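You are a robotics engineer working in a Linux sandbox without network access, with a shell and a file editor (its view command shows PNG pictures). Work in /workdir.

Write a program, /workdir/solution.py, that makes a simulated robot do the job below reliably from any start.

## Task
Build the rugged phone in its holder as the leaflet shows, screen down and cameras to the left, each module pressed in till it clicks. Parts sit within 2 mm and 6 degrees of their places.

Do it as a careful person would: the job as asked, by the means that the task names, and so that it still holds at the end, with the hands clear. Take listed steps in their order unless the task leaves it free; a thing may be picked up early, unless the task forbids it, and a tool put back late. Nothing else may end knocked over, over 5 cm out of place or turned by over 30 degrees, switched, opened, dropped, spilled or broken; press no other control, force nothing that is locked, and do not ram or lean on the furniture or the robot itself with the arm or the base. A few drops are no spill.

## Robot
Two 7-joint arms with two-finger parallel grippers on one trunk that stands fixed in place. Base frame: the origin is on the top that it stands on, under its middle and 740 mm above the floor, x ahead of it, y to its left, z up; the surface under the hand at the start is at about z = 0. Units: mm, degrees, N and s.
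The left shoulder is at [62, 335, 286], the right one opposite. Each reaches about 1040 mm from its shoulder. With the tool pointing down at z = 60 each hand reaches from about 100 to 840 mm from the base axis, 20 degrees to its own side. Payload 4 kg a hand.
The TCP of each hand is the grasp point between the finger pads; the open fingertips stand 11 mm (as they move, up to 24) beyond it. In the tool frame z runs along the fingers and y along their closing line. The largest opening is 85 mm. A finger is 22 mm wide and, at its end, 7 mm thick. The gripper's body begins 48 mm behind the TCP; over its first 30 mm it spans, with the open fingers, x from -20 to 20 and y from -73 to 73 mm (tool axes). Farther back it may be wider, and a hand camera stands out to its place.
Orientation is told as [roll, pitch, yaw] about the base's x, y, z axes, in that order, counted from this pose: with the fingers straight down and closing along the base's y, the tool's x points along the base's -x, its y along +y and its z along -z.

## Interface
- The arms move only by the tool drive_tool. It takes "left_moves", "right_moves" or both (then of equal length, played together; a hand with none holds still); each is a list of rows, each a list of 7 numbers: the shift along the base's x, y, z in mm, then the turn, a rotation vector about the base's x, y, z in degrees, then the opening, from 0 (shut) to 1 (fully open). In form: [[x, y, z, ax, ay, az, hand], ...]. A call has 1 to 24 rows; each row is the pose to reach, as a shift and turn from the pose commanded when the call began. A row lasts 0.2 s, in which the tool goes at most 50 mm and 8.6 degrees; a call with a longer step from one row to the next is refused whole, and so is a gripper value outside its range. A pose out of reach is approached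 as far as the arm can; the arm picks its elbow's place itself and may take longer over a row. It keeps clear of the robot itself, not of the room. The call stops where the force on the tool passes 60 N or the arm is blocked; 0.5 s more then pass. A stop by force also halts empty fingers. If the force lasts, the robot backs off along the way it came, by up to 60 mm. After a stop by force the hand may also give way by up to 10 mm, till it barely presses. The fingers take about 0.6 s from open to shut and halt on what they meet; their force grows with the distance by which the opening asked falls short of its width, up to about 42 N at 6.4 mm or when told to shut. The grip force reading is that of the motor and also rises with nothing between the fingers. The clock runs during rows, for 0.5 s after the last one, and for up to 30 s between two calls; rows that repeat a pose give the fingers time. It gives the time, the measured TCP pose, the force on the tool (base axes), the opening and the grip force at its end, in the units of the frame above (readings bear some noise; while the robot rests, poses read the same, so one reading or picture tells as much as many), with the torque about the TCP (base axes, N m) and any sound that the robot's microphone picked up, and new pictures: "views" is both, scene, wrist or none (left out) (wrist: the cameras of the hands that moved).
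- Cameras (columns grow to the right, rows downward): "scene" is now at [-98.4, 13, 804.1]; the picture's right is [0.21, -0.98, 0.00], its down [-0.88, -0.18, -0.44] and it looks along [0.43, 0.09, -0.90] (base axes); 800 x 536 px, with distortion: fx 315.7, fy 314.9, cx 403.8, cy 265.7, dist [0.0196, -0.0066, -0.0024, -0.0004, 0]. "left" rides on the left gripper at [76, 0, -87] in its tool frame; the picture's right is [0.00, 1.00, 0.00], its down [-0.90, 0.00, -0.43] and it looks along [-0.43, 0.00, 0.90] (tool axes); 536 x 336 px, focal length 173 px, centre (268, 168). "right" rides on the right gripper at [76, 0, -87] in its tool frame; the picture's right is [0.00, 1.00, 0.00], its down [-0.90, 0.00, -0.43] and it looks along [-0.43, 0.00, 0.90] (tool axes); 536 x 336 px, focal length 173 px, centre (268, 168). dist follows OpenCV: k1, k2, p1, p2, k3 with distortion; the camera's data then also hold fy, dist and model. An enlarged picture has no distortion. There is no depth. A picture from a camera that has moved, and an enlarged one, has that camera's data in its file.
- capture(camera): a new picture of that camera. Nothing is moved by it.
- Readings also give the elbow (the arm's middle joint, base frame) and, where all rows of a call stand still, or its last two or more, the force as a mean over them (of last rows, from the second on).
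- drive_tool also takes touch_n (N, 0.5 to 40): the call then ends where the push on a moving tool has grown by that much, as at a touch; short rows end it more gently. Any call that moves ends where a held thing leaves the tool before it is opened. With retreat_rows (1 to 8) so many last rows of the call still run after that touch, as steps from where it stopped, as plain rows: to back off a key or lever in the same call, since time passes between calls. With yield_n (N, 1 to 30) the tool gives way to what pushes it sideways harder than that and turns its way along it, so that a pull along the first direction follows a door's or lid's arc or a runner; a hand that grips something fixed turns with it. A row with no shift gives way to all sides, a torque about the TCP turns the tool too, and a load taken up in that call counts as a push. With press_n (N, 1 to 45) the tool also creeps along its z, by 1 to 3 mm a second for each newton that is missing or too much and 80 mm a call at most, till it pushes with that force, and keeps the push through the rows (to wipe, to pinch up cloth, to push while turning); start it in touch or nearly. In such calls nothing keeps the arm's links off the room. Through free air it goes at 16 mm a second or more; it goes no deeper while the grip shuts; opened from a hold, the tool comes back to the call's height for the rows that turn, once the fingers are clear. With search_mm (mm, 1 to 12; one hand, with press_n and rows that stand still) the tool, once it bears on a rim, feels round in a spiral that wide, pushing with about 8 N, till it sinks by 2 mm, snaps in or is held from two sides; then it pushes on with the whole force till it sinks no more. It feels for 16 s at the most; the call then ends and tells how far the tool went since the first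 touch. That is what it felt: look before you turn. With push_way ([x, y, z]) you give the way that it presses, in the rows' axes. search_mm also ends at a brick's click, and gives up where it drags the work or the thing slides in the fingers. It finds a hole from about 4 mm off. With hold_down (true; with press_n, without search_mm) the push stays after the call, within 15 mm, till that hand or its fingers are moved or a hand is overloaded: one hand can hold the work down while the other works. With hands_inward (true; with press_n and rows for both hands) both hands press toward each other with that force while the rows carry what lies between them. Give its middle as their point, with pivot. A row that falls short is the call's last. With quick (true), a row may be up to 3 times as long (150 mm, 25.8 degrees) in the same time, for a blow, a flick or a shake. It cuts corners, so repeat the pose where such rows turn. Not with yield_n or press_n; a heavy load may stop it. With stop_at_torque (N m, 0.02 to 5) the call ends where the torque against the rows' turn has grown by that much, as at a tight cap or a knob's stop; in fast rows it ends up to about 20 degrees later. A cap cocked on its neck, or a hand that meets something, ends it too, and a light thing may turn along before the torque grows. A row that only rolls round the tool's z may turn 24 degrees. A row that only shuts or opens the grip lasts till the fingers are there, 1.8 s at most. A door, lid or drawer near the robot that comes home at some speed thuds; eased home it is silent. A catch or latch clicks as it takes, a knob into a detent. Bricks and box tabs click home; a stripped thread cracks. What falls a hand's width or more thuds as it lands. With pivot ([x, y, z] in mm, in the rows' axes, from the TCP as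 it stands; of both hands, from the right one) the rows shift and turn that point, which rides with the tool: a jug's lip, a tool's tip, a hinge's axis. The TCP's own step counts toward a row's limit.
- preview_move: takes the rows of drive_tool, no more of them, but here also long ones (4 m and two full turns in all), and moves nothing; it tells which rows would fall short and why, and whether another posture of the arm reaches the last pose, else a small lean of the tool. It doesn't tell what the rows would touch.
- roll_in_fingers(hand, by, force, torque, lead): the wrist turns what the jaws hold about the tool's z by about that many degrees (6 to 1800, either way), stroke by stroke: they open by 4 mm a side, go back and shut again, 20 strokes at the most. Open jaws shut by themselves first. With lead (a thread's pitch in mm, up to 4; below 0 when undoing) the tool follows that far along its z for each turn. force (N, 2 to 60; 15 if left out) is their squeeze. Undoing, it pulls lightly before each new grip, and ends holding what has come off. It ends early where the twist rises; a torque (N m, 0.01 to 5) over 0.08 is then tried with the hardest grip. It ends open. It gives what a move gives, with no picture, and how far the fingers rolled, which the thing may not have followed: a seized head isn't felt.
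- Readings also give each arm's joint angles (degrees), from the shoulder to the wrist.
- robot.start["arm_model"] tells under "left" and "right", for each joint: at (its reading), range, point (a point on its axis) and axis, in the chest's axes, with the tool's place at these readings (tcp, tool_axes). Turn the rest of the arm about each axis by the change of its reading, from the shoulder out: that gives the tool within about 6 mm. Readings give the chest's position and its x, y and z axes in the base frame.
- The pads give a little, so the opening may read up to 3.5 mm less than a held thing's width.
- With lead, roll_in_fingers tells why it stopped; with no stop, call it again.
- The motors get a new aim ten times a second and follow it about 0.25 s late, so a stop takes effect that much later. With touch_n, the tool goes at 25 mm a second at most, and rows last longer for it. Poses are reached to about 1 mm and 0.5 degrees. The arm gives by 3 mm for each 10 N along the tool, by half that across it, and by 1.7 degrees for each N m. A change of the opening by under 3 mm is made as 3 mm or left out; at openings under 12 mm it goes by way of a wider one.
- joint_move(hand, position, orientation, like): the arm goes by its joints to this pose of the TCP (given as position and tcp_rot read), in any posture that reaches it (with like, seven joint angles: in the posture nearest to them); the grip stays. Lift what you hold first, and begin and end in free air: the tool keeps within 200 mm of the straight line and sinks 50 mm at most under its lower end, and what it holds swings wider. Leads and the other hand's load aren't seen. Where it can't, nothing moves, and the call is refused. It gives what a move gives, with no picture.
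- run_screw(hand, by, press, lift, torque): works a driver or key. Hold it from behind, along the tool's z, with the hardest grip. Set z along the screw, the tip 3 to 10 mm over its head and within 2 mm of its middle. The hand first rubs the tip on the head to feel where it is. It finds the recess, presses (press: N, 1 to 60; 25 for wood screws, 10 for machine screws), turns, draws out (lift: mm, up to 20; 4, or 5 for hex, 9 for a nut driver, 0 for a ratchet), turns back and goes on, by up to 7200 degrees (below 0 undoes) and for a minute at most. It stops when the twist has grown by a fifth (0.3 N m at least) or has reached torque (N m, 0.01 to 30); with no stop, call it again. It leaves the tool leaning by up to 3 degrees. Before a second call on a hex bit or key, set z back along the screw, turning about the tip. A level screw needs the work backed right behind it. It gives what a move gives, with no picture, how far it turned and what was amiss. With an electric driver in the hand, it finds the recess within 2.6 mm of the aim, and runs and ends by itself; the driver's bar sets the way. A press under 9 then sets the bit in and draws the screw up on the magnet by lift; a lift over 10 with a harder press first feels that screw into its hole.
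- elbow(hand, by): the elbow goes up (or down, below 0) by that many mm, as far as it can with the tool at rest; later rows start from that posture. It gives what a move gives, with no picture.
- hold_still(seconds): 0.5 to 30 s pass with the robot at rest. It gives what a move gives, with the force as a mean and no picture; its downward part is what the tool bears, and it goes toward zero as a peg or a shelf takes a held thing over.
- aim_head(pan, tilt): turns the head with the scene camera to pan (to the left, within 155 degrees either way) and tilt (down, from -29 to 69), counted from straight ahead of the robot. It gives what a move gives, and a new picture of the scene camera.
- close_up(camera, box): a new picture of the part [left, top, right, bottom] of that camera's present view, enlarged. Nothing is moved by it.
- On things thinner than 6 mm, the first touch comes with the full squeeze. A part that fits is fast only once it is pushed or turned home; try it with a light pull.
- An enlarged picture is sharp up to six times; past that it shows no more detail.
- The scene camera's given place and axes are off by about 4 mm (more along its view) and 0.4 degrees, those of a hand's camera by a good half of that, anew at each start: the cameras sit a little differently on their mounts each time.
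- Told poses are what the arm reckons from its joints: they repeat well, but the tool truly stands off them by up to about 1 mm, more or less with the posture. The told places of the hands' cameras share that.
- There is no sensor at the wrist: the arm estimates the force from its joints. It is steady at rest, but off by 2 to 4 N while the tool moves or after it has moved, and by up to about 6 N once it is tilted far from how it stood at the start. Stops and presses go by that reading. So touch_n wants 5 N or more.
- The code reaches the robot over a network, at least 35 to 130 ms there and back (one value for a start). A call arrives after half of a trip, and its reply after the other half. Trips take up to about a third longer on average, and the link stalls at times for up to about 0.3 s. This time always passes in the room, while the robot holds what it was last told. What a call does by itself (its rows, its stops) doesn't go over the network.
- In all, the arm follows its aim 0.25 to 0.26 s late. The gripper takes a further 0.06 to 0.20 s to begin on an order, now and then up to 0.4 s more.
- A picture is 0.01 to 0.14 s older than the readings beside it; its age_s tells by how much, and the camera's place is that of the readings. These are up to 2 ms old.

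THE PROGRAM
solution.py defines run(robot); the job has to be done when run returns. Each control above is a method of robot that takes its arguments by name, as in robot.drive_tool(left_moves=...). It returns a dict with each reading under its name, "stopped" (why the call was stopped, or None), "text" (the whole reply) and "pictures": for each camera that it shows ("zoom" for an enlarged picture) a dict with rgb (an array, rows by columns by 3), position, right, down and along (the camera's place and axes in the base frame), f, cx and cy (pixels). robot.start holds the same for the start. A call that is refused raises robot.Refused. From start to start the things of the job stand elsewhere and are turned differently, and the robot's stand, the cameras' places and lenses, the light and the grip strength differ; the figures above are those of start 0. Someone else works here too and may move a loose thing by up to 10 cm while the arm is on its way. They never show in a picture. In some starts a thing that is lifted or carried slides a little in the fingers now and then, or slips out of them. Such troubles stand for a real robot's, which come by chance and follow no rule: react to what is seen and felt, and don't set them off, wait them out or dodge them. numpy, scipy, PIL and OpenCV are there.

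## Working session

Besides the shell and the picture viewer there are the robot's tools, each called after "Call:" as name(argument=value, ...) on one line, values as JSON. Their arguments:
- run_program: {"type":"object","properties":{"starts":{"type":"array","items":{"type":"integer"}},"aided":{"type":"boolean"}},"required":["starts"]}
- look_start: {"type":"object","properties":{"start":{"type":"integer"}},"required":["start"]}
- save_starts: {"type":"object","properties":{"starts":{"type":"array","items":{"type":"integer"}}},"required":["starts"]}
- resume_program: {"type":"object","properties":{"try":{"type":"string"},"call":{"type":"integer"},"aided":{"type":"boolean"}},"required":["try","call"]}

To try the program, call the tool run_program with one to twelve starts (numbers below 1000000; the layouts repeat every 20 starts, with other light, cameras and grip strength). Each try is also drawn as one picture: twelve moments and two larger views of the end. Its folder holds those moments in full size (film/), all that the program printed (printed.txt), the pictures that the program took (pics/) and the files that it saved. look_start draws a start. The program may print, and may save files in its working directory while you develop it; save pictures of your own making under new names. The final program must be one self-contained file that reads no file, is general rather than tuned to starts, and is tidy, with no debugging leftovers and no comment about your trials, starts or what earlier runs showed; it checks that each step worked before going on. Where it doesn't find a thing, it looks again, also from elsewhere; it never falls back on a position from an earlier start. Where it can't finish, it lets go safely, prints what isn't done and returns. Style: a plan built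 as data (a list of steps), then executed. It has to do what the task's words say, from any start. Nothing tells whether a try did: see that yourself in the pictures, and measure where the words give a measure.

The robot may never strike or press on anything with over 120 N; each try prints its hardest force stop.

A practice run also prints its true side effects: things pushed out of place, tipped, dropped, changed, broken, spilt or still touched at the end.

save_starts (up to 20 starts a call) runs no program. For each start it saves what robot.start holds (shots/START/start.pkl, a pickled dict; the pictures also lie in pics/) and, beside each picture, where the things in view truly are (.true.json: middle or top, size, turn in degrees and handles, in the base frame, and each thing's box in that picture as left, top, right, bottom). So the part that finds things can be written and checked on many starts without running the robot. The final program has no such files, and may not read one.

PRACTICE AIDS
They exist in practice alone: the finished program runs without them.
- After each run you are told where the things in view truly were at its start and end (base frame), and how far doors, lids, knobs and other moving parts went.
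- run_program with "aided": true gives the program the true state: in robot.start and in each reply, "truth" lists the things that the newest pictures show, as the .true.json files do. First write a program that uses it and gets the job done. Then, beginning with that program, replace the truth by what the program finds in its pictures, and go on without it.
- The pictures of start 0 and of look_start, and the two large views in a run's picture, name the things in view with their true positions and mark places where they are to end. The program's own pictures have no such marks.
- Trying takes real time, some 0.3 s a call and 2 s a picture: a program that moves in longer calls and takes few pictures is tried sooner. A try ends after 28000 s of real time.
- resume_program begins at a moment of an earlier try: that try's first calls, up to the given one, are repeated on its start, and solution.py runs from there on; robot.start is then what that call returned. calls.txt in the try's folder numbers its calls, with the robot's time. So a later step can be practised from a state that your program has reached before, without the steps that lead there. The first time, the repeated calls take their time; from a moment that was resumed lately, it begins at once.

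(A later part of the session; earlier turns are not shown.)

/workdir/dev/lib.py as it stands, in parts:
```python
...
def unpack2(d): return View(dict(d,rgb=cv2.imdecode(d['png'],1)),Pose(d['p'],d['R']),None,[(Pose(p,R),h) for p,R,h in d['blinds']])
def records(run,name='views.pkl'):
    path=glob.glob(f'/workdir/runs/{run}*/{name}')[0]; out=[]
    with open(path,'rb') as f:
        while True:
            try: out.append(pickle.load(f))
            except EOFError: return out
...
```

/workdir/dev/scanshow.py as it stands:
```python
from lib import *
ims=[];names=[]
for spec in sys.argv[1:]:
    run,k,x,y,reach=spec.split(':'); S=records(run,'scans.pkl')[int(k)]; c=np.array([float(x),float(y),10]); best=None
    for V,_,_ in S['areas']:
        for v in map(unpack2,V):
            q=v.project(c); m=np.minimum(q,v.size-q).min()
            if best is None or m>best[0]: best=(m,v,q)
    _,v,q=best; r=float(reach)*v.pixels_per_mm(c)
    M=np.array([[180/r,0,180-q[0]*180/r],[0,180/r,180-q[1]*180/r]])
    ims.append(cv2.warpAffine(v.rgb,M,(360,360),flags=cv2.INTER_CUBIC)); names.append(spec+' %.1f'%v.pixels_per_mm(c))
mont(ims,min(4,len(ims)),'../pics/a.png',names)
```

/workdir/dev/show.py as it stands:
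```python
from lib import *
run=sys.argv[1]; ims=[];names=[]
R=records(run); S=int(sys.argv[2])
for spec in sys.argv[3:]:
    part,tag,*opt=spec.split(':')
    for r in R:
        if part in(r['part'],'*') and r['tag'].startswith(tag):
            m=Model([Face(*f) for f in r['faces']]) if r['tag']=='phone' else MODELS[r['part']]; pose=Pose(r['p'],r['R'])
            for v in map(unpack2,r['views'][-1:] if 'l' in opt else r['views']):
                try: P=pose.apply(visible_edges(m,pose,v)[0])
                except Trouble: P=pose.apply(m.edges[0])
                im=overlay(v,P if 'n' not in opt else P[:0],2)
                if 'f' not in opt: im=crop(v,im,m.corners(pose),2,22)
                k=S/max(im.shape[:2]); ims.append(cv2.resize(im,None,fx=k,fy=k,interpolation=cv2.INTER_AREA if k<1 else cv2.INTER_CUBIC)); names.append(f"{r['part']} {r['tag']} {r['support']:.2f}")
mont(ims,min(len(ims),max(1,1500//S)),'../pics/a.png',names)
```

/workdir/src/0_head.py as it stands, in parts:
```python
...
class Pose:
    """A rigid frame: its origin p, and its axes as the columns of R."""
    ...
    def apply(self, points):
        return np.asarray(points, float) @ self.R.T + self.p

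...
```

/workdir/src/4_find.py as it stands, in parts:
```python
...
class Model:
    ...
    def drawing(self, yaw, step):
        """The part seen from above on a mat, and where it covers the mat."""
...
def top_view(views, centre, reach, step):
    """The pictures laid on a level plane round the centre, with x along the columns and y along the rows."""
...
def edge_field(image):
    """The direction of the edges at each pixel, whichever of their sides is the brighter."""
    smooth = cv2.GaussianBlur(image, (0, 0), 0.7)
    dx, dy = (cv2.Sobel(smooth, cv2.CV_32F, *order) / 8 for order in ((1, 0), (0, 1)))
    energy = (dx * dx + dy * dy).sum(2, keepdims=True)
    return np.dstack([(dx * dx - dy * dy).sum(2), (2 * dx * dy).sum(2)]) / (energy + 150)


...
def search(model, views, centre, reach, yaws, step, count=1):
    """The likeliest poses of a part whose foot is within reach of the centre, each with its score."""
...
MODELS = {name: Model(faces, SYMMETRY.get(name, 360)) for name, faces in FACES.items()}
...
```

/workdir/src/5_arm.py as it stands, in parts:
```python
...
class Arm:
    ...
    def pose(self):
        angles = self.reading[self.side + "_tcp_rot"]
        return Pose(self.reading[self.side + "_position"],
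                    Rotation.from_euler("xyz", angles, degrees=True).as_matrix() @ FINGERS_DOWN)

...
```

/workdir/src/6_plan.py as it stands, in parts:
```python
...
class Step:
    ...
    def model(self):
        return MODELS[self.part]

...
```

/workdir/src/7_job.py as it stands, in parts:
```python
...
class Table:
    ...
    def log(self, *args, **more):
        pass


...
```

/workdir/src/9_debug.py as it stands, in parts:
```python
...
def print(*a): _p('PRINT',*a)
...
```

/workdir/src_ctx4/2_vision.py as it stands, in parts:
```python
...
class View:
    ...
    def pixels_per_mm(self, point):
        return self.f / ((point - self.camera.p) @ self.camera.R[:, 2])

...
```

```bash
cd /workdir && cp -r src src_ctx5 && python dev/sum.py 023 | cut -c1-170; grep ^survey runs/023_start27/log.txt runs/023_start24/log.txt
```

```text
## 023_start22 20 parts 19 snaps ['END real 1478']
   617 medium in hand r (373.3 31.2 40.55 y-89.7 t0.9) s=0.98 [0.29 1.60 0.03 | 1.1 0.1 0.2] 
## 023_start24 20 parts 19 snaps ['END real 1484']
   240 motor second l (238.6 -303.1 13.58 y-90.0 t12.6) s=0.34  
   PRINT coin motor: what lies there is something else
   HITS motor [(239, -301, -8, 0.84), (254, -307, 8, 0.83), (223, -294, 0, 0.83)]
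   257 motor second l (254.2 -306.6 13.40 y-90.1 t14.5) s=0.38  
   PRINT coin motor: what lies there is something else
   HITS motor [(239, -301, 0, 0.88), (223, -294, 8, 0.88), (254, -307, 8, 0.87), (255, -238, 8, 0.82)]
   274 motor second l (254.5 -309.6 13.84 y-90.1 t13.8) s=0.36  
   PRINT coin motor: what lies there is something else
   HITS motor [(274, 300, 0, 0.89), (225, -296, 8, 0.89), (240, -302, -8, 0.87), (255, -308, 0, 0.87)]
   763 large seated l (356.2 81.3 27.00 y-82.1 t1.6) s=0.97 [-0.36 -0.30 1.00 | -1.1 1.1 7.9] 
   822 cell seated l (373.1 11.9 25.00 y-90.2 t1.0) s=0.60 [-0.30 -0.09 1.00 | 0.7 0.7 -0.2] 
## 023_start25 20 parts 19 snaps ['END real 1645']
   160 antenna seated r (390.9 47.5 25.00 y-83.8 t0.1) s=0.88 [-0.21 0.10 1.00 | 0.1 -0.1 6.5] 
   576 small in hand r (391.2 31.0 38.31 y-90.9 t0.2) s=0.74 [-0.14 1.58 0.01 | 0.2 -0.4 -0.5] 
   SLIP 913.8 [attempt, place, carry_over, follow, drive][([ 360., -261.,   37.])]
   HITS coil [(345, -286, 101, 0.89)]
   PRINT charging coil: the fingers missed it
   PRINT charging coil: the fingers missed it
   PRINT charging coil: the fingers missed it
## 023_start26 20 parts 19 snaps ['END real 1635']
   574 small in hand l (388.8 30.8 28.87 y-89.9 t3.8) s=0.77 [-0.00 -0.43 0.05 | -3.8 -0.1 -0.1] 
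   STOPPED 611.4 drive_tool [attempt, pick, go, follow, drive] head pan, tilt: [-5.1, 62.7] [([192., 290.,  57.])]
   PRINT medium camera: the right arm did not finish a move: out of reach
   SLIP 700.1 [attempt, place, carry_over, follow, drive][([280., 165.,  48.])]
   HITS large [(258, 195, 16, 0.89)]
   SLIP 1081.6 [attempt, place, carry_over, follow, drive][([373., -96.,  70.])]
   HITS grip [(373, -125, 101, 0.6), (371, -116, 100, 0.6), (370, -110, 100, 0.49), (374, -132, 98, 0.43)]
   1109 grip second r (370.8 -114.6 23.63 y-81.0 t21.5) s=0.58  
   PRINT finger grip: what lies there is something else
   1115 grip second r (369.5 -110.6 20.51 y-81.3 t21.2) s=0.55  
   PRINT finger grip: what lies there is something else
   PRINT finger grip: what lies there is something else
   HITS grip [(372, -125, 100, 0.65), (371, -121, 101, 0.65), (370, -112, 100, 0.56), (351, -27, 91, 0.37)]
   HITS grip [(371, -122, 100, 0.91), (373, -128, 100, 0.74), (18, 580, 0, 0.66), (18, 589, 176, 0.65)]
   1198 grip in hand r (373.6 -46.5 46.40 y-89.2 t11.2) s=0.94 [-2.75 0.22 0.54 | -1.1 11.4 1.0] 
   1213 grip seated r (373.3 -51.7 37.00 y-90.4 t0.6) s=0.99 [2.60 -0.09 1.00 | 0.2 -0.5 -0.4] 
## 023_start27 2 parts 0 snaps ['END real 477']
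   survey 312 phone [373.19 181.50 20.00 | t180.0] 2 19 
   HITS antenna [(130, -20, 99, 0.68), (130, -19, 99, 0.65), (229, -9, 99, 0.62), (309, 400, 56, 0.61)]
   HITS antenna [(130, -20, 99, 0.68), (130, -19, 99, 0.65), (228, -6, 99, 0.62), (308, 400, -121, 0.61)]
   HITS antenna [(130, -20, 99, 0.68), (130, -19, 99, 0.65), (228, -6, 99, 0.62), (306, 396, -121, 0.61)]
   PRINT Stopped at the antenna block: it is not to be seen.
## 023_start28 20 parts 19 snaps ['END real 1581']
   survey 320 phone [373.19 -24.04 20.00 | 0.0 0.0 -88.6] 2 19 
   HITS antenna [(397, 216, 56, 0.88), (188, -224, 114, 0.69), (375, 171, 64, 0.63), (372, 167, 64, 0.63)]
   SLIP 943.1 [attempt, place, carry_over, follow, drive][([ 286., -255.,   46.])]
   HITS coil [(274, -265, 110, 0.89)]
   PRINT charging coil: the fingers missed it
## 023_start30 19 parts 17 snaps ['END real 1542']
   SLIP 919.9 [attempt, place, carry_over, follow, drive][([ 225., -345.,   34.])]
   HITS coil [(247, -344, 97, 0.88), (233, -291, -179, 0.31)]
   SLIP 1129.9 [attempt, place, carry_over, follow, drive][([375., 123.,  37.])]
   HITS reader [(349, 163, -16, 0.5)]
   PRINT fingerprint reader: it is not where it was seen
   HITS reader [(372, 20, 16, 0.79), (352, 20, -8, 0.62), (350, 163, 16, 0.5), (389, 20, -16, 0.46)]
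   1159 reader second r (373.1 24.5 -2.79 y-90.3 t21.3) s=0.33  
   PRINT fingerprint reader: what lies there is something else
   1165 reader second r (356.7 29.4 19.34 y-90.3 t6.8) s=0.28  
   PRINT fingerprint reader: what lies there is something else
   PRINT fingerprint reader: it is not where it was seen
   HITS reader [(354, 22, 0, 0.86), (354, 42, 0, 0.75), (371, 42, -16, 0.74), (372, 22, -16, 0.73)]
   PRINT fingerprint reader: what lies there is something else
   PRINT fingerprint reader: it is not where it was seen
   HITS reader [(351, 165, 16, 0.49), (332, 71, 16, 0.45), (416, 71, -16, 0.42)]
   HITS reader [(351, 164, -16, 0.5), (332, 71, 16, 0.48), (416, 71, 16, 0.44), (390, 25, -16, 0.32)]
   PRINT Stopped at the fingerprint reader: it is not to be seen.
## 023_start31 20 parts 19 snaps ['END real 1516']
   261 motor seated r (354.6 46.9 25.00 y-89.9 t1.3) s=1.00 [1.35 -0.36 1.00 | -1.3 -0.1 -0.0] 
   SLIP 1108.7 [attempt, place, carry_over, follow, drive][([ 421., -333.,   39.])]
   HITS window [(403, -369, 103, 0.81), (387, -373, 103, 0.57), (420, -366, 103, 0.57), (421, -382, 5, 0.4)]
   1168 window seated r (371.9 31.5 37.00 y-90.2 t0.2) s=0.98 [0.11 -1.47 1.00 | -0.2 0.1 -0.2] 
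## 023_start32 20 parts 19 snaps ['END real 1469']
   728 large seated l (306.3 181.7 27.00 y-81.0 t1.0) s=0.97 [-0.27 -0.03 1.00 | -0.5 0.9 9.1] 
## 023_start33 20 parts 19 snaps ['END real 1516']
   428 charge in hand l (385.9 -79.1 27.10 y-90.1 t3.8) s=0.94 [-0.09 0.27 0.01 | -0.3 3.6 0.0] 
   877 link in hand l (358.8 -10.2 38.84 y-89.8 t4.5) s=0.93 [-1.00 -0.12 -0.41 | -0.2 4.7 0.2] 
## 023_start34 9 parts 7 snaps ['END real 1067']
   214 earpiece seated l (372.9 247.3 25.01 y-91.0 t3.6) s=0.81 [0.10 -0.37 1.01 | -0.2 -3.6 -0.9] 
   PRINT earpiece: it did not click
   STOPPED 374.2 drive_tool [attempt, place, carry_over, follow, drive] head pan, tilt: [33.2, 57.6] [([191., 340.,  48.])]
   PRINT loudspeaker: the right arm did not finish a move: out of reach
   STOPPED 375.6 drive_tool [carry_out, free_hand, carry_over, follow, drive] head pan, tilt: [33.2, 57.6] [([192., 339.,  56.])]
   PRINT loudspeaker: the right arm did not finish a move: out of reach
   PRINT loudspeaker: it is not where it was seen
   HITS speaker [(190, 340, 64, 0.8), (183, 372, 151, 0.32)]
   SLIP 435.4 [attempt, place, carry_over, follow, drive][([220., 269.,  35.])]
   HITS speaker [(209, 283, 67, 0.83)]
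   475 speaker in hand r (359.7 121.1 35.36 y-89.5 t3.5) s=0.89 [-0.20 -0.31 0.01 | -0.0 3.6 0.7] 
   SLIP 625.6 [carry_out, attempt, pick, set_opening, drive][([319., 350.,  40.])]
   PRINT copper shield: it is not where it was seen
   HITS shield []
   HITS shield [(371, 272, 0, 0.56), (376, 272, 0, 0.56), (380, 257, 0, 0.54), (368, 257, 0, 0.54)]
   653 shield second l (367.3 261.6 20.77 y-1.1 t11.5) s=0.24  
   PRINT copper shield: what lies there is something else
   658 shield second l (367.2 260.1 4.27 y-5.5 t4.1) s=0.20  
   PRINT copper shield: what lies there is something else
   683 shield second r (379.5 259.5 17.43 y-0.0 t10.9) s=0.33  
   PRINT copper shield: what lies there is something else
   HITS shield [(525, -335, 78, 0.79), (545, -189, 89, 0.77), (559, -161, 90, 0.71), (356, 229, 90, 0.7)]
   PRINT copper shield: it is not where it was seen
   725 shield second r (572.3 -182.5 -6.67 y-88.9 t29.8) s=0.25  
   730 shield second r (572.0 -154.7 -3.94 y-92.5 t13.4) s=0.15  
   HITS shield []
   HITS shield [(331, 260, 88, 0.53), (331, 249, 88, 0.52), (381, 258, 11, 0.47), (256, 379, 57, 0.47)]
   PRINT copper shield: it is not where it was seen
   PRINT Stopped at the copper shield: it is not to be seen.
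## 023_start37 20 parts 19 snaps ['END real 1468']
   713 large seated l (356.0 180.9 27.00 y-86.4 t0.5) s=0.90 [0.57 -0.30 1.00 | 0.4 0.3 3.7] 
runs/023_start27/log.txt:survey 312 phone [373.19 181.50 20.00 | t180.0] 2 19 {'frame': (213, 200, -64), 'cover': (483, 125, -96), 'grip': (295, -113, 103), 'shield': (307, 398, 57), 'motor': (224, 504, 0), 'card': (199, 459, 68), 'coil': (160, -113, 104), 'link': (249, 423, -119), 'reader': (227, 383, 16), 'window': (186, -171, 105), 'ribbon': (244, -124, 100), 'large': (278, 474, 57), 'small': (281, 353, 60), 'cell': (148, -38, -78), 'medium': (249, 550, 56), 'charge': (357, 489, -118), 'board': (230, -21, -78), 'earpiece': (303, 519, 54), 'speaker': (173, 413, 61)}
runs/023_start24/log.txt:survey 326 phone [372.43 33.10 20.00 | 0.0 0.0 -88.6] 2 20 {'frame': (219, -4, -95), 'cover': (471, 31, -80), 'link': (318, 228, -105), 'grip': (361, -324, 64), 'coil': (255, -240, 64), 'card': (260, 250, 78), 'motor': (240, -302, -8), 'ribbon': (314, -301, 62), 'reader': (306, 184, -16), 'medium': (287, 351, 68), 'charge': (407, 319, -103), 'large': (334, 284, 73), 'shield': (380, 218, 73), 'cell': (293, -174, -118), 'earpiece': (347, 335, 65), 'speaker': (246, 200, 77), 'window': (225, -295, 66), 'board': (368, -211, -115), 'small': (366, 168, -16), 'antenna': (393, 268, 71)}
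```

```bash
cd /workdir && ls dev; cat dev/layouts.py | head -40; ls shots | head -30; ls shots/7; head -c 1500 shots/7/pics/*scene*.true.json; cat runs/023_start27/printed.txt | head -20
```

```text
b2.py
base.py
bundle.py
det.py
fit.py
layouts.py
lib.py
m1.py
m2.py
m3.py
m4.py
m5.py
o1.py
plansim.py
rect.py
routes.py
scanshow.py
show.py
sum.py
t1.py
t2.py
t3.py
t4.py
vis.py
import json, numpy as np
def truth(s):
    T={}
    for c in ['scene','left','right']:
        d=json.load(open(f'/workdir/shots/{s}/pics/000_{c}.true.json'))
        for t in d['things']: T[t['name']]=np.array([*t['centre'][:2],t['yaw']])
    return T
def fit(A,B):
    a=A.mean(0);b=B.mean(0);H=(A-a).T@(B-b)
    th=np.arctan2(H[0,1]-H[1,0],H[0,0]+H[1,1]);R=np.array([[np.cos(th),-np.sin(th)],[np.sin(th),np.cos(th)]])
    return R,b-R@a,np.degrees(th)
LM=['antenna block','card module','charge board','copper shield','earpiece','fingerprint reader','large camera','loudspeaker','medium camera','red power link','small camera','vibration coin motor']
RM=['main board','phone cell','charging coil','orange bridge ribbon','camera window','orange finger grip']
def full():
    T=[truth(s) for s in range(20)]
    T[0]['orange finger grip']=np.array([350,-291,-88.])
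    for G in (LM,RM):
        M={n:T[0][n] for n in G if n in T[0]}
        for it in range(3):
            acc={}
            for t in T:
                c=[n for n in M if n in t]
                R,o,th=fit(np.array([t[n][:2] for n in c]),np.array([M[n][:2] for n in c]))
                for n in G:
                    if n in t: acc.setdefault(n,[]).append([*(R@t[n][:2]+o),t[n][2]+th])
            M={n:np.mean(v,0) for n,v in acc.items()}
        for t in T:
            c=[n for n in M if n in t]
            R,o,th=fit(np.array([M[n][:2] for n in c]),np.array([t[n][:2] for n in c]))
            for n in G: t[n]=np.array([*(R@M[n][:2]+o),M[n][2]+th])
    return T
if __name__=='__main__':
    T=full()
    for s,t in enumerate(T):
        o=[]
        for n,p in t.items():
            dl=np.hypot(p[0]-60,p[1]-330);dr=np.hypot(p[0]-60,p[1]+330)
            own=dl if n in LM else dr
            if own<245: o.append(f"{n.split()[0] if n.split()[0] not in('orange','red') else n.split()[-1]}:{dl:.0f}/{dr:.0f}"+('!!' if max(dl,dr)>720 else ''))
        print(s,' '.join(o))
0
1
10
11
12
13
14
15
16
17
18
19
2
3
4
5
6
7
8
9
pics
start.pkl
{"time_s": 0.0, "things": [{"name": "screen frame", "centre": [212.0, 200.0, 16.0], "size": [152.0, 64.0, 6.0], "yaw": -64.0, "tilt": 0, "foot_top_z": [13.0, 19.0], "box": [347, 264, 404, 291]}, {"name": "antenna block", "centre": [332.0, 444.0, 16.0], "size": [8.0, 11.0, 5.0], "yaw": -126.0, "tilt": 0, "foot_top_z": [13.0, 18.0]}, {"name": "main board", "centre": [232.0, -20.0, 16.0], "size": [48.0, 52.0, 6.0], "yaw": -77.0, "tilt": 0, "foot_top_z": [13.0, 19.0], "box": [446, 285, 464, 305]}, {"name": "charge board", "centre": [358.0, 489.0, 16.0], "size": [21.0, 22.0, 6.0], "yaw": -115.0, "tilt": 0, "foot_top_z": [13.0, 19.0], "box": [300, 206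, 309, 214]}, {"name": "loudspeaker", "centre": [173.0, 413.0, 16.0], "size": [21.0, 22.0, 6.0], "yaw": -118.0, "tilt": 0, "foot_top_z": [13.0, 19.0]}, {"name": "copper shield", "centre": [307.0, 398.0, 15.0], "size": [14.0, 12.0, 4.0], "yaw": -121.0, "tilt": 0, "foot_top_z": [13.0, 17.0]}, {"name": "card module", "centre": [199.0, 459.0, 15.0], "size": [14.0, 12.0, 4.0], "yaw": -114.0, "tilt": 0, "foot_top_z": [13.0, 17.0]}, {"name": "large camera", "centre": [278.0, 474.0, 17.0], "size": [13.0, 13.0, 7.0], "yaw": -120.0, "tilt": 0, "foot_top_z": [13.0, 20.0], "box": [293, 229, 300, 235]}, {"name": "medium camera", "centre": [249.0, 550.0, 16.0], "size": [11.0, 11.0, 7.0], "yaw": -127.0, "tilt": 0, "foot_top_z": [13.0, 20.0]}, {"name": "small camera", "centre": [282.0, 353.0, 16.0], "size": [9.0, 9.0, 6.0], "yaw": -119.0, "tilt": 0, "
```

```bash
cd /workdir/dev && cat > s1.py <<'EOF'
from lib import *
import time
for run,c in (('023_start27',(332,444)),('023_start28',(397,216))):
    S=records(run,'scans.pkl')
    print(run,[(len(s['names']),[(len(V),c,r) for V,c,r in s['areas']]) for s in S[:2]])
    m=MODELS['antenna']
    for V,cc,r in S[1]['areas']:
        V=[unpack2(v) for v in V]
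        if np.all(abs(cc-c)<r):
            t=time.time()
            print([(round(s,2),p.p[:2].round()) for s,p in search(m,V,np.r_[cc,13],r,np.arange(0,180,22.5),1.0,12)],time.time()-t)
            print('true rough',[(round(s,2),p.p[:2].round(),p.yaw) for s,p in search(m,V,np.r_[c,13],5,np.arange(0,180,22.5),1.0)])
            print('true fine',[(round(s,2),p.p[:2].round(),p.yaw) for s,p in search(m,V,np.r_[c,13],5,np.arange(0,180,7),.45)], V[0].pixels_per_mm(np.r_[c,13]))
EOF
python s1.py; python scanshow.py 023_start27:1:332:444:25 023_start28:1:397:216:25 023_start34:2:319:350:40 023_start30:3:349:163:40
```

```text
023_start27 [(3, [(1, array([300., 318.]), array([300., 372.])), (1, array([ 300., -138.]), array([300., 372.]))]), (18, [(4, array([221.75, -85.07]), array([122.11, 128.77])), (4, array([265.72, 450.6 ]), array([131.86, 136.5 ]))])]
[(0.71, array([306., 396.])), (0.71, array([360., 494.])), (0.71, array([309., 400.])), (0.67, array([248., 421.])), (0.67, array([199., 459.])), (0.64, array([333., 444.])), (0.61, array([305., 400.])), (0.54, array([310., 396.])), (0.4, array([228., 383.])), (0.33, array([251., 426.])), (0.32, array([364., 492.])), (0.31, array([356., 494.]))] 0.3906252384185791
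true rough [(0.66, array([332., 443.]), np.float64(45.00000000000001))]
true fine [(0.74, array([332., 443.]), np.float64(56.0))] 1.8254276931905438
023_start28 [(3, [(1, array([300., 318.]), array([300., 372.])), (1, array([ 300., -138.]), array([300., 372.]))]), (18, [(4, array([ 290.98, -271.78]), array([135.9 , 139.94])), (4, array([329.26, 218.5 ]), array([127.3 , 133.43]))])]
[(0.75, array([262., 222.])), (0.72, array([372., 166.])), (0.72, array([375., 171.])), (0.71, array([313., 187.])), (0.7, array([419., 268.])), (0.65, array([396., 215.])), (0.64, array([371., 170.])), (0.52, array([376., 167.])), (0.42, array([295., 148.])), (0.41, array([263., 226.])), (0.41, array([315., 192.])), (0.4, array([415., 257.]))] 0.34848546981811523
true rough [(0.65, array([396., 216.]), np.float64(67.5))]
true fine [(0.57, array([396., 216.]), np.float64(56.0))] 1.940460203497297
```

View /workdir/pics/a.png

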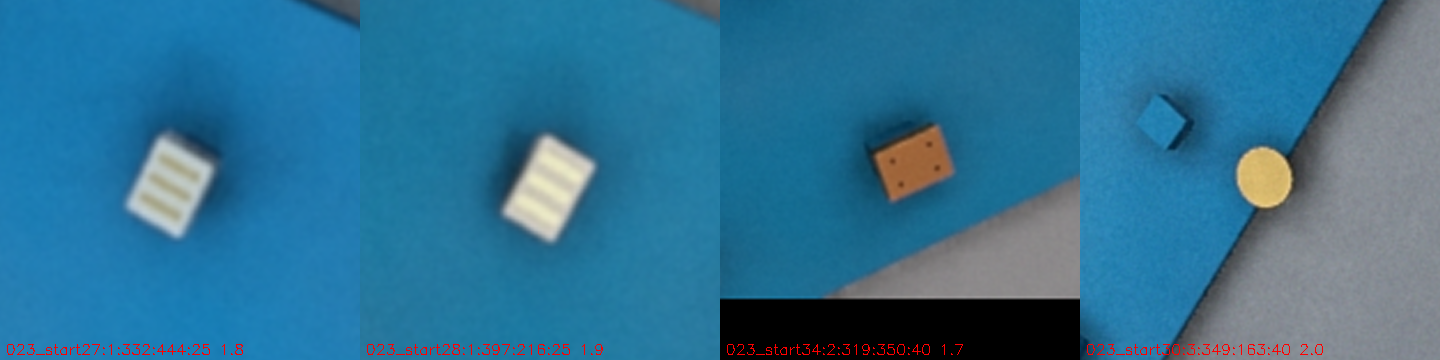

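```bash
cd /workdir/dev && cat > s2.py <<'EOF'
from lib import *
import os,collections
D=collections.defaultdict(list); M=[]
for d in sorted(glob.glob('/workdir/runs/02[23]*')):
    run=d.split('/')[-1]
    for r in records(run):
        if r['tag']!='second' or r['support']<0.7: continue
        m=MODELS[r['part']]; pose=Pose(r['p'],r['R'])
        if pose.tilt>5: continue
        for v in map(unpack2,r['views']):
            step=max(.4,m.size/40)
            dr,cover=m.drawing(pose.yaw,step); n=len(cover)//2
            im,_=top_view([v],pose.apply((0,0,m.level)),(n+.5)*step,step)
            w=cv2.erode(cover,np.ones((3,3)))
            a=(im*w[...,None]).sum((0,1))/w.sum(); b=(dr*w[...,None]).sum((0,1))/w.sum()
            D[r['part']].append(np.log((a+15)/(b+15)))
for n,x in D.items():
    x=np.array(x); g=x.mean(1); c=x-g[:,None]
    print('%-9s'%n,len(x),'gain %.2f sd %.2f [%.2f %.2f]'%(g.mean(),g.std(),g.min(),g.max()),'chroma',c.mean(0),c.std(0),'max %.2f'%np.linalg.norm(c,axis=1).max())
EOF
python s2.py
```

```text
frame     32 gain -0.21 sd 0.12 [-0.51 -0.02] chroma [-0.02  0.01  0.  ] [0.02 0.01 0.02] max 0.08
antenna   28 gain -0.09 sd 0.13 [-0.42 0.15] chroma [-0.02 -0.02  0.05] [0.02 0.   0.02] max 0.10
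earpiece  32 gain -0.02 sd 0.19 [-0.48 0.24] chroma [ 0.01  0.01 -0.03] [0.02 0.   0.02] max 0.08
motor     26 gain 0.00 sd 0.13 [-0.27 0.24] chroma [ 0.01  0.01 -0.02] [0.02 0.   0.02] max 0.08
board     30 gain -0.13 sd 0.12 [-0.33 0.20] chroma [-0.01 -0.03  0.04] [0.02 0.01 0.02] max 0.12
speaker   32 gain -0.08 sd 0.18 [-0.34 0.33] chroma [ 0.01  0.01 -0.02] [0.02 0.01 0.02] max 0.08
charge    32 gain -0.09 sd 0.16 [-0.35 0.18] chroma [ 0.03  0.02 -0.04] [0.03 0.01 0.03] max 0.11
card      32 gain -0.15 sd 0.15 [-0.44 0.08] chroma [-0.01 -0.    0.01] [0.02 0.01 0.02] max 0.06
shield    30 gain 0.03 sd 0.17 [-0.45 0.35] chroma [-0.03  0.01  0.02] [0.03 0.01 0.03] max 0.12
small     26 gain -0.02 sd 0.15 [-0.30 0.36] chroma [-0.02  0.02  0.  ] [0.06 0.01 0.04] max 0.22
medium    30 gain -0.01 sd 0.23 [-0.37 0.57] chroma [-0.06 -0.    0.06] [0.04 0.01 0.04] max 0.20
large     30 gain 0.07 sd 0.12 [-0.18 0.28] chroma [ 0.01  0.01 -0.02] [0.02 0.   0.02] max 0.07
cell      28 gain -0.23 sd 0.11 [-0.47 -0.07] chroma [ 0.02  0.02 -0.04] [0.01 0.01 0.01] max 0.08
ribbon    28 gain -0.34 sd 0.12 [-0.55 -0.01] chroma [-0.08  0.01  0.06] [0.02 0.01 0.03] max 0.17
link      28 gain -0.18 sd 0.15 [-0.44 0.06] chroma [-0.04  0.03  0.01] [0.05 0.03 0.03] max 0.16
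coil      40 gain -0.09 sd 0.16 [-0.37 0.28] chroma [-0.07  0.    0.07] [0.04 0.01 0.05] max 0.26
cover     28 gain -0.14 sd 0.11 [-0.35 0.10] chroma [-0.02 -0.1   0.12] [0.02 0.01 0.02] max 0.19
grip      28 gain -0.28 sd 0.15 [-0.52 0.14] chroma [-0.   -0.05  0.05] [0.02 0.01 0.03] max 0.13
reader    24 gain -0.35 sd 0.23 [-0.69 0.32] chroma [-0.05 -0.02  0.07] [0.03 0.01 0.04] max 0.15
window    28 gain -0.02 sd 0.15 [-0.31 0.30] chroma [ 0.02  0.02 -0.04] [0.02 0.   0.02] max 0.09
```

```bash
cd /workdir/dev && cat > s3.py <<'EOF'
from lib import *
import collections,re,time
def correlate(a, b): return cv2.filter2D(a, -1, b, borderType=cv2.BORDER_CONSTANT)
def terms(model,image,yaws,step):
    field = edge_field(image)
    sums, squares, energy = image.sum(2), (image ** 2).sum(2), (field ** 2).sum(2)
    out=[]
    for yaw in yaws:
        drawing, cover = model.drawing(yaw, step)
        inner = cv2.erode(cover, np.ones((3, 3))) + 0.2 * cover
        outer = cv2.dilate(cover, np.ones((5, 5)))
        count = 3 * inner.sum()
        colours = cv2.GaussianBlur(drawing, (0, 0), 0.6)
        w=cv2.erode(cover, np.ones((3, 3))) + 0.02 * cover; w/=w.sum()
        ratio=np.log((correlate(image,w)+15)/(np.tensordot(w,drawing,2)+15))
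        tint=np.exp(-(ratio.mean(2)+0.1)**2/0.8-ratio.var(2)/0.04)
        colours -= (colours.sum(2) * inner).sum() / count
        variance = correlate(squares, inner) - correlate(sums, inner) ** 2 / count
        colour = sum(correlate(image[..., k], colours[..., k] * inner) for k in range(3))
        colour /= np.sqrt((np.maximum(variance, 0) + 30 * count) * ((colours ** 2).sum(2) * inner).sum())
        lines = edge_field(drawing)
        shape = sum(correlate(field[..., k], lines[..., k] * outer) for k in range(2))
        shape /= np.sqrt((correlate(energy, outer) + 0.02 * outer.sum()) * ((lines ** 2).sum(2) * outer).sum())
        out.append([(colour+shape)/2, tint*shape, tint*(colour+shape)/2])
    return np.max(out,0)
D=collections.defaultdict(list)
for d in sorted(glob.glob('/workdir/runs/02[23]*')):
    run=d.split('/')[-1]
    T={}
    for r in records(run):
        if r['tag']=='second' and r['support']>0.7: T.setdefault(r['part'],r['p'])
    S=records(run,'scans.pkl')[1]
    areas=[([unpack2(v) for v in V],c,r) for V,c,r in S['areas']]
    for n in S['names']:
        if n not in T: continue
        m=MODELS[n]; rough=max(float(sys.argv[1]),m.size/22); ts=float(np.clip(np.degrees(2.5 * rough / m.radius), 6, 22.5))
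        tr=np.zeros(3); fa=np.zeros(3)
        for V,c,r in areas:
            im,P=top_view(V,np.r_[c,13+m.level],r+m.radius,rough)
            sc=terms(m,im,np.arange(0,m.symmetry,ts),rough)
            dist=np.linalg.norm(P[...,:2]-T[n][:2],axis=2)
            if (dist<4).any(): tr=np.maximum(tr,sc[:,dist<4].max(1))
            fa=np.maximum(fa,sc[:,dist>m.radius].max(1))
        D[n].append((tr,fa))
for n,x in D.items():
    x=np.array(x); print('%-9s'%n,len(x),'true min',x[:,0].min(0),'mean',x[:,0].mean(0),'margin min',(x[:,0]-x[:,1]).min(0),'mean',(x[:,0]-x[:,1]).mean(0))
EOF
time python s3.py 1.0
```

```text
antenna   14 true min [0.68 0.39 0.3 ] mean [0.81 0.67 0.62] margin min [-0.17 -0.37 -0.46] mean [-0.01 -0.08 -0.13]
earpiece  15 true min [0.55 0.45 0.32] mean [0.62 0.62 0.49] margin min [ 0.02 -0.1  -0.17] mean [ 0.09  0.1  -0.01]
motor     13 true min [0.82 0.58 0.55] mean [0.88 0.76 0.73] margin min [-0.02 -0.11 -0.13] mean [0.05 0.01 0.04]
board     15 true min [0.55 0.19 0.16] mean [0.75 0.54 0.53] margin min [ 0.2  -0.16 -0.07] mean [0.43 0.21 0.3 ]
speaker   15 true min [0.76 0.49 0.44] mean [0.8  0.64 0.59] margin min [ 0.27 -0.08 -0.02] mean [0.33 0.08 0.17]
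charge    15 true min [0.77 0.64 0.65] mean [0.83 0.75 0.77] margin min [0.25 0.18 0.2 ] mean [0.29 0.3  0.31]
card      14 true min [0.82 0.67 0.6 ] mean [0.89 0.77 0.76] margin min [0.16 0.01 0.01] mean [0.21 0.13 0.21]
shield    14 true min [0.76 0.05 0.04] mean [0.88 0.5  0.53] margin min [-0.03 -0.37 -0.56] mean [ 0.09  0.06 -0.08]
small     13 true min [0.38 0.26 0.13] mean [0.59 0.46 0.39] margin min [-0.26 -0.48 -0.41] mean [-0.03 -0.27 -0.09]
medium    14 true min [0.79 0.47 0.46] mean [0.83 0.68 0.67] margin min [-0.03 -0.18 -0.09] mean [0.08 0.05 0.13]
large     14 true min [0.76 0.38 0.38] mean [0.83 0.56 0.58] margin min [ 0.2  -0.25 -0.06] mean [ 0.25 -0.14  0.09]
cell      14 true min [0.7  0.35 0.33] mean [0.8  0.69 0.71] margin min [ 0.27 -0.12 -0.07] mean [0.41 0.3  0.35]
ribbon    14 true min [0.8  0.4  0.38] mean [0.86 0.67 0.68] margin min [0.26 0.27 0.21] mean [0.41 0.57 0.52]
link      14 true min [0.85 0.36 0.37] mean [0.91 0.59 0.61] margin min [ 0.04 -0.05 -0.08] mean [0.1  0.2  0.18]
coil      14 true min [0.08 0.02 0.01] mean [0.86 0.72 0.74] margin min [-0.85 -0.74 -0.76] mean [0.28 0.31 0.21]
grip      14 true min [0.9  0.73 0.77] mean [0.94 0.79 0.83] margin min [0.46 0.68 0.73] mean [0.53 0.76 0.8 ]
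reader    14 true min [0.44 0.03 0.02] mean [0.85 0.44 0.42] margin min [-0.23 -0.3  -0.23] mean [0.19 0.1  0.14]
window    13 true min [0.78 0.67 0.67] mean [0.85 0.79 0.77] margin min [0.35 0.33 0.41] mean [0.45 0.42 0.52]
real	6m22.106s
user	6m18.448s
sys	0m1.557s
```

```bash
cd /workdir/dev && cat > s4.py <<'EOF'
from lib import *
rows=[]
for n in sys.argv[1:]:
    row=[]
    for d in sorted(glob.glob('/workdir/runs/02[23]*')):
        run=d.split('/')[-1]
        T=[r for r in records(run) if r['tag']=='second' and r['part']==n]
        if not T: row.append(np.zeros((91,91,3),np.uint8)); continue
        S=records(run,'scans.pkl')[1]
        V=[unpack2(v) for V,c,r in S['areas'] for v in V if np.all(abs(c-T[0]['p'][:2])<r)]
        im,_=top_view(V,T[0]['p']+(0,0,4),11.3,.25)
        row.append(im.astype(np.uint8))
    rows.append(np.hstack(row))
cv2.imwrite('../pics/a.png',np.vstack(rows)[...,::-1])
EOF
python s4.py shield reader small antenna medium motor
```

```text
(no output)
```

View /workdir/pics/a.png

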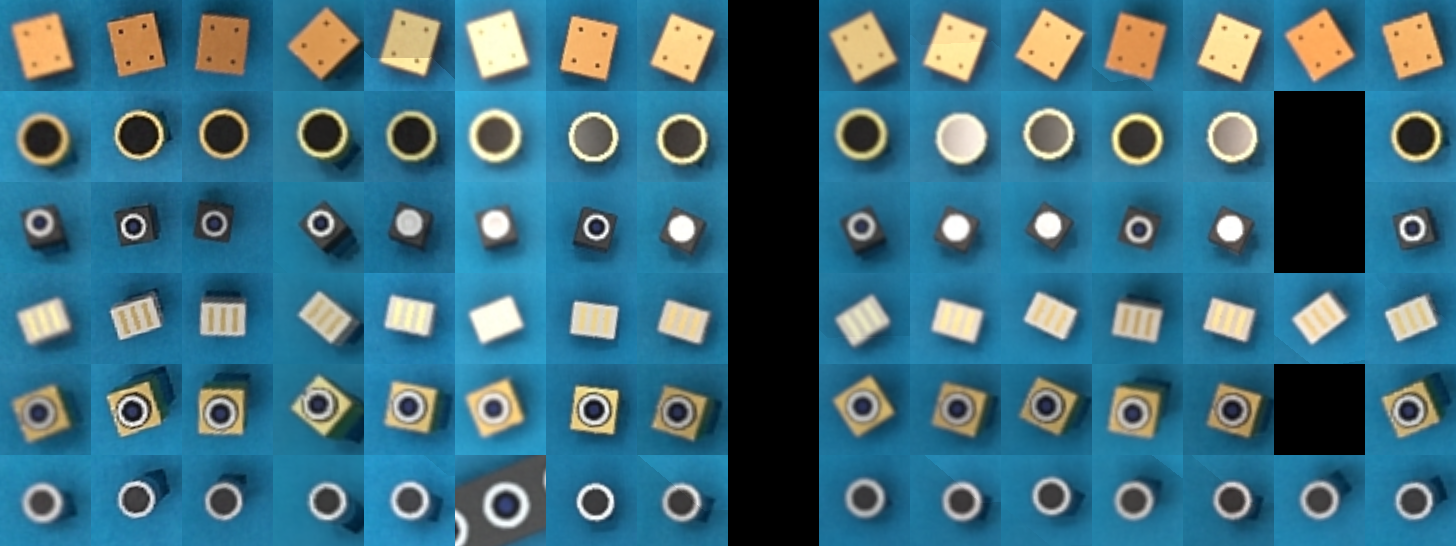

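```bash
cd /workdir/dev && cat > s5.py <<'EOF'
from lib import *
ims=[]
for run in sys.argv[1:]:
    S=records(run,'scans.pkl')[0]
    V=[unpack2(v) for V,c,r in S['areas'] for v in V]
    im,_=top_view(V,np.array([350,50,0.]),(520,900),2.4)
    im=np.ascontiguousarray(im.astype(np.uint8).transpose(1,0,2)[::-1,::-1])
    for x in range(0,900,200): cv2.putText(im,str(x),(2,int((870-x)/2.4)),0,.4,(255,0,0))
    for y in range(-800,900,200): cv2.putText(im,str(y),(int((950-y)/2.4),12),0,.4,(255,0,0))
    ims.append(im)
cv2.imwrite('../pics/a.png',np.vstack([np.hstack(ims[:2]),np.hstack(ims[2:])])[...,::-1])
EOF
python s5.py 023_start34 023_start27 023_start24 023_start30
```

```text
(no output)
```

View /workdir/pics/a.png

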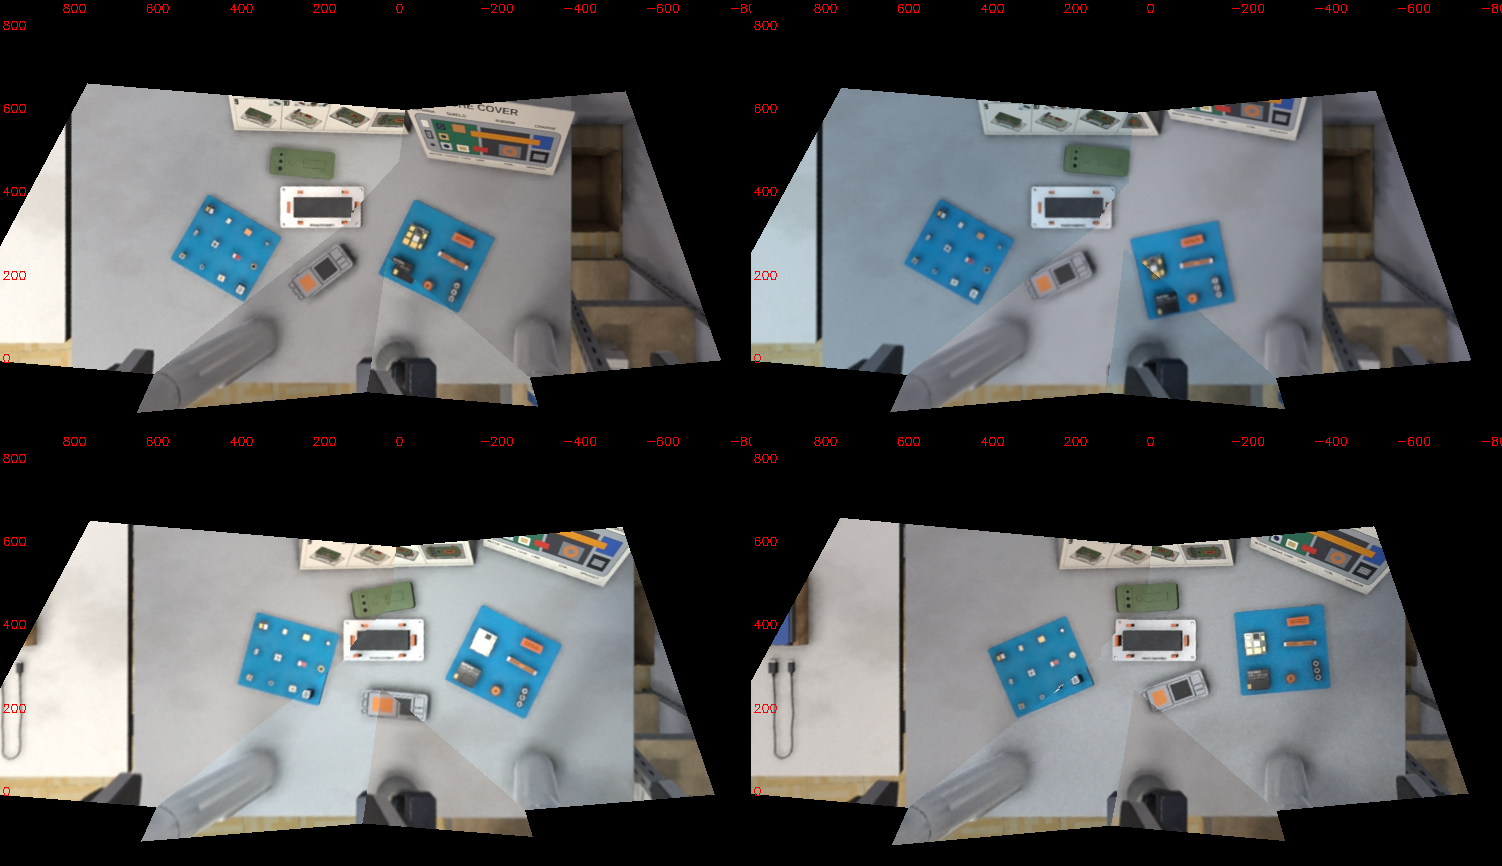

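```bash
cd /workdir && sed -n '/== coil/,/== cover/p' runs/023_start25/log.txt | cut -c1-170; sed -n '/== coil/,/== cover/p' runs/023_start28/log.txt | cut -c1-170 | sed -n 4,14p;  sed -n '/== coil/,/== cover/p' runs/023_start30/log.txt | cut -c1-170 | sed -n 4,11p; sed -n '/== shield/,$p' runs/023_start34/log.txt | head -8 | cut -c1-170; cd dev; python show.py 023_start34 500 shield:second
```

```text
== coil call 618 real 1178
894 coil phone l (373.3 -20.7 20.22 y-90.1 t0.4) s=0.79  
902 coil first l (230.6 -340.2 13.00 y-76.2 t0.0) s=0.86  
903 coil second l (230.4 -340.4 12.21 y-76.0 t0.8) s=0.95  
910 coil gripped l  [-0.02 -1.84 22.60 | t0.2] u 0 36 w26.0 g19 F[0 0 0]
STOPPED 913.8 drive_tool ['attempt', 'place', 'carry_over', 'follow', 'drive'] stopped in row 18 (left hand): the held thing left the tool; the comma [array([ 360., -261.
PRINT charging coil: the left arm did not finish a move: stopped in row 18 (left hand): the held thing left the tool; the commanded pose is now the measured one
HITS coil [(345, -286, 101, 0.89)]
942 coil first l (344.3 -286.7 5.00 y-79.4 t0.0) s=0.88  
943 coil second l (343.9 -286.6 4.04 y-80.4 t0.8) s=0.94  
957 coil gripped l  [0.41 1.36 26.20 | t0.0] u 0 36 w22.4 g0 F[0 0 0]
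PRINT charging coil: the fingers missed it
974 coil phone r (373.1 -20.6 19.07 y-90.2 t0.6) s=0.80  
980 coil first r (344.1 -286.2 5.00 y-80.4 t0.0) s=0.88  
982 coil second r (344.1 -286.4 4.61 y-80.5 t0.4) s=0.96  
991 coil gripped r  [-0.02 0.97 26.00 | t0.1] u 0 36 w22.0 g0 F[0 2 6]
PRINT charging coil: the fingers missed it
1003 coil phone r (373.4 -20.5 19.55 y-90.2 t0.5) s=0.74  
1010 coil first r (344.3 -286.0 5.00 y-80.5 t0.0) s=0.73  
1011 coil second r (344.2 -286.2 5.01 y-80.7 t0.4) s=0.97  
1025 coil gripped r  [-0.24 0.23 26.00 | t0.2] v 0 32 w18.5 g0 F[0 2 6]
PRINT charging coil: the fingers missed it
1047 coil phone l (373.6 -20.5 19.90 y-90.0 t0.4) s=0.75  
1054 coil first l (344.9 -286.3 5.00 y-80.7 t0.0) s=0.72  
1055 coil second l (344.7 -286.2 5.73 y-81.1 t0.3) s=0.95  
1065 coil gripped l  [1.07 1.44 26.20 | t0.2] u 0 36 w23.1 g0 F[0 0 2]
PRINT charging coil: the fingers missed it
1077 coil phone l (373.4 -20.3 19.90 y-90.0 t0.5) s=0.75  
1084 coil first l (344.8 -286.5 5.00 y-81.1 t0.0) s=0.59  
1085 coil second l (344.9 -286.7 6.29 y-81.0 t1.2) s=0.91  
1099 coil gripped l  [-0.06 -0.45 23.80 | t0.1] v 0 32 w22.0 g19 F[0 2 0]
1105 coil in hand l (362.3 -44.4 42.64 y-90.1 t0.3) s=0.94 [0.28 -0.44 0.00 | 0.0 -0.2 -0.2] 
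1117 coil down l  [-0.00 -0.37 0.15 | 0.1 0.3 0.0] 4.35 w22.0 g18 F[ 1 -1 -1]
1117 coil in hand l (363.9 -44.5 34.25 y-90.3 t0.4) s=0.99 [0.00 -0.00 0.00 | -0.1 -0.2 -0.3] 
1119 coil seated l (363.3 -44.2 31.00 y-90.3 t0.3) s=0.95 [-0.16 -0.11 1.00 | -0.1 -0.2 -0.2] 
coil press [0.2 0.6] -0.6:6 -0.3:11 -0.1:17 1.1:22snap 1.2:28 
== cover call 780 real 1390
928 coil second l (233.8 -310.2 13.57 y-64.9 t0.5) s=0.96  
940 coil gripped l  [0.23 -2.93 22.60 | t0.2] u 0 36 w26.0 g21 F[-2  0  0]
STOPPED 943.1 drive_tool ['attempt', 'place', 'carry_over', 'follow', 'drive'] stopped in row 10 (left hand): the held thing left the tool; the comma [array([ 286., -255.
PRINT charging coil: the left arm did not finish a move: stopped in row 10 (left hand): the held thing left the tool; the commanded pose is now the measured one
HITS coil [(274, -265, 110, 0.89)]
964 coil first l (274.1 -265.0 5.00 y-70.3 t0.0) s=0.85  
965 coil second l (274.1 -265.1 5.52 y-69.3 t0.5) s=0.96  
975 coil gripped l  [0.76 -1.59 26.00 | t0.1] u 0 36 w22.4 g0 F[-1 -1  2]
PRINT charging coil: the fingers missed it
995 coil phone l (372.3 -19.8 19.93 y-90.1 t0.5) s=0.70  
1002 coil first l (273.8 -265.2 5.00 y-69.3 t0.0) s=0.77  
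908 coil second l (284.6 -344.1 12.99 y-82.8 t0.4) s=0.68  
918 coil gripped l  [0.01 -1.95 22.60 | t0.1] u 0 36 w26.0 g17 F[ 0 -2  1]
STOPPED 919.9 drive_tool ['attempt', 'place', 'carry_over', 'follow', 'drive'] stopped in row 8 (left hand): the held thing left the tool; the comman [array([ 225., -345.
PRINT charging coil: the left arm did not finish a move: stopped in row 8 (left hand): the held thing left the tool; the commanded pose is now the measured one
HITS coil [(247, -344, 97, 0.88), (233, -291, -179, 0.31)]
942 coil first l (245.8 -344.9 0.00 y-82.6 t0.0) s=0.58  
944 coil second l (246.9 -344.7 4.38 y-82.5 t18.3) s=0.96  
954 coil gripped l  [-0.05 7.38 23.71 | t8.2] u -8 36 w26.0 g18 F[-2 -2  1]
== shield call 410 real 869
609 shield phone l (373.7 179.4 20.17 y-90.0 t0.2) s=0.79  
616 shield first l (315.2 354.2 13.00 y-122.9 t0.0) s=0.94  
618 shield second l (315.3 354.3 12.90 y-122.4 t0.1) s=0.72  
STOPPED 625.6 drive_tool ['carry_out', 'attempt', 'pick', 'set_opening', 'drive'] stopped in row 2 (left hand): the held thing left the tool; the comman [array([319., 350
PRINT copper shield: the left arm did not finish a move: stopped in row 2 (left hand): the held thing left the tool; the commanded pose is now the measured one
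631 shield first l (312.9 350.8 13.00 y-117.4 t0.0) s=0.03  
PRINT copper shield: it is not where it was seen
```

```bash
cd /workdir && grep -n "^\(66[0-9]\|67[0-2]\)\b" runs/023_start25/calls.txt | cut -c1-330 | head -14; head -3 runs/023_start25/calls.txt | cut -c1-300; sed -n 1,30p dev/plansim.py
```

```text
660:660 953.3 s drive_tool
661:661 955.2 s drive_tool
662:662 956.6 s drive_tool
663:663 957.9 s drive_tool
664:664 959.9 s drive_tool
665:665 961.3 s drive_tool
666:666 965.8 s joint_move
667:667 970.0 s joint_move
668:668 971.2 s drive_tool
669:669 972.3 s drive_tool
670:670 972.4 s close_up
671:671 973.5 s drive_tool
672:672 973.6 s close_up
1 7.6 s joint_move
2 9.4 s drive_tool
3 9.4 s close_up
import glob,pickle,sys,time
for _f in sorted(glob.glob('/workdir/src/[0-7]_*.py')): exec(compile(open(_f).read(),_f,'exec'))
import layouts
from det import NAME
TR=layouts.full()
class R: pass
for s in range(20):
    r=R(); r.start=pickle.load(open(f'/workdir/shots/{s}/start.pkl','rb'))
    arms=[Arm(r,h) for h in('left','right')]; j=Table(arms); t=TR[s]
    f=t.get('screen frame',np.array([250,0,-90.])); c=t.setdefault('green back cover',f+(200,0,0))
    yaw=(f[2]+c[2])/2
    v=turn((0,0,yaw))[:2,1]
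    j.phone=Pose.level(*(f[:2]+v*125),20,yaw)
    o=[]; t0=time.time()
    for st in [x for x in PLAN if x.part not in('cover','frame')]:
        p=t[NAME[st.part]]; part=j.like_phone(st.model,Pose.level(*p[:2],0 if st.part=='cover' else 13,p[2]))
        j.stands={st.part:part}
        g=j.best_grasp(st,part,[]); arm=g.arm
        aw=j.awkwardness(arm,part@g.usual); aw2=j.awkwardness(arm,j.vantage(arm,up(part,26)@g.usual)); sp=j.awkwardness(arm,j.seat_of(st)@g.usual)
        if max(aw,aw2,sp)>14 or abs(g.pitch)>4 or g.hold is not st.holds[0]: o.append(f"{st.part}:{arm.side[0]}{g.hold.closing}{'*'*(g.hold is not st.holds[0])} p{g.pitch} [{aw:.0f} {aw2:.0f} {sp:.0f}]")
        j.built+=moved(st.model.faces,st.seat)
    print(s,round(time.time()-t0),'; '.join(o))
```

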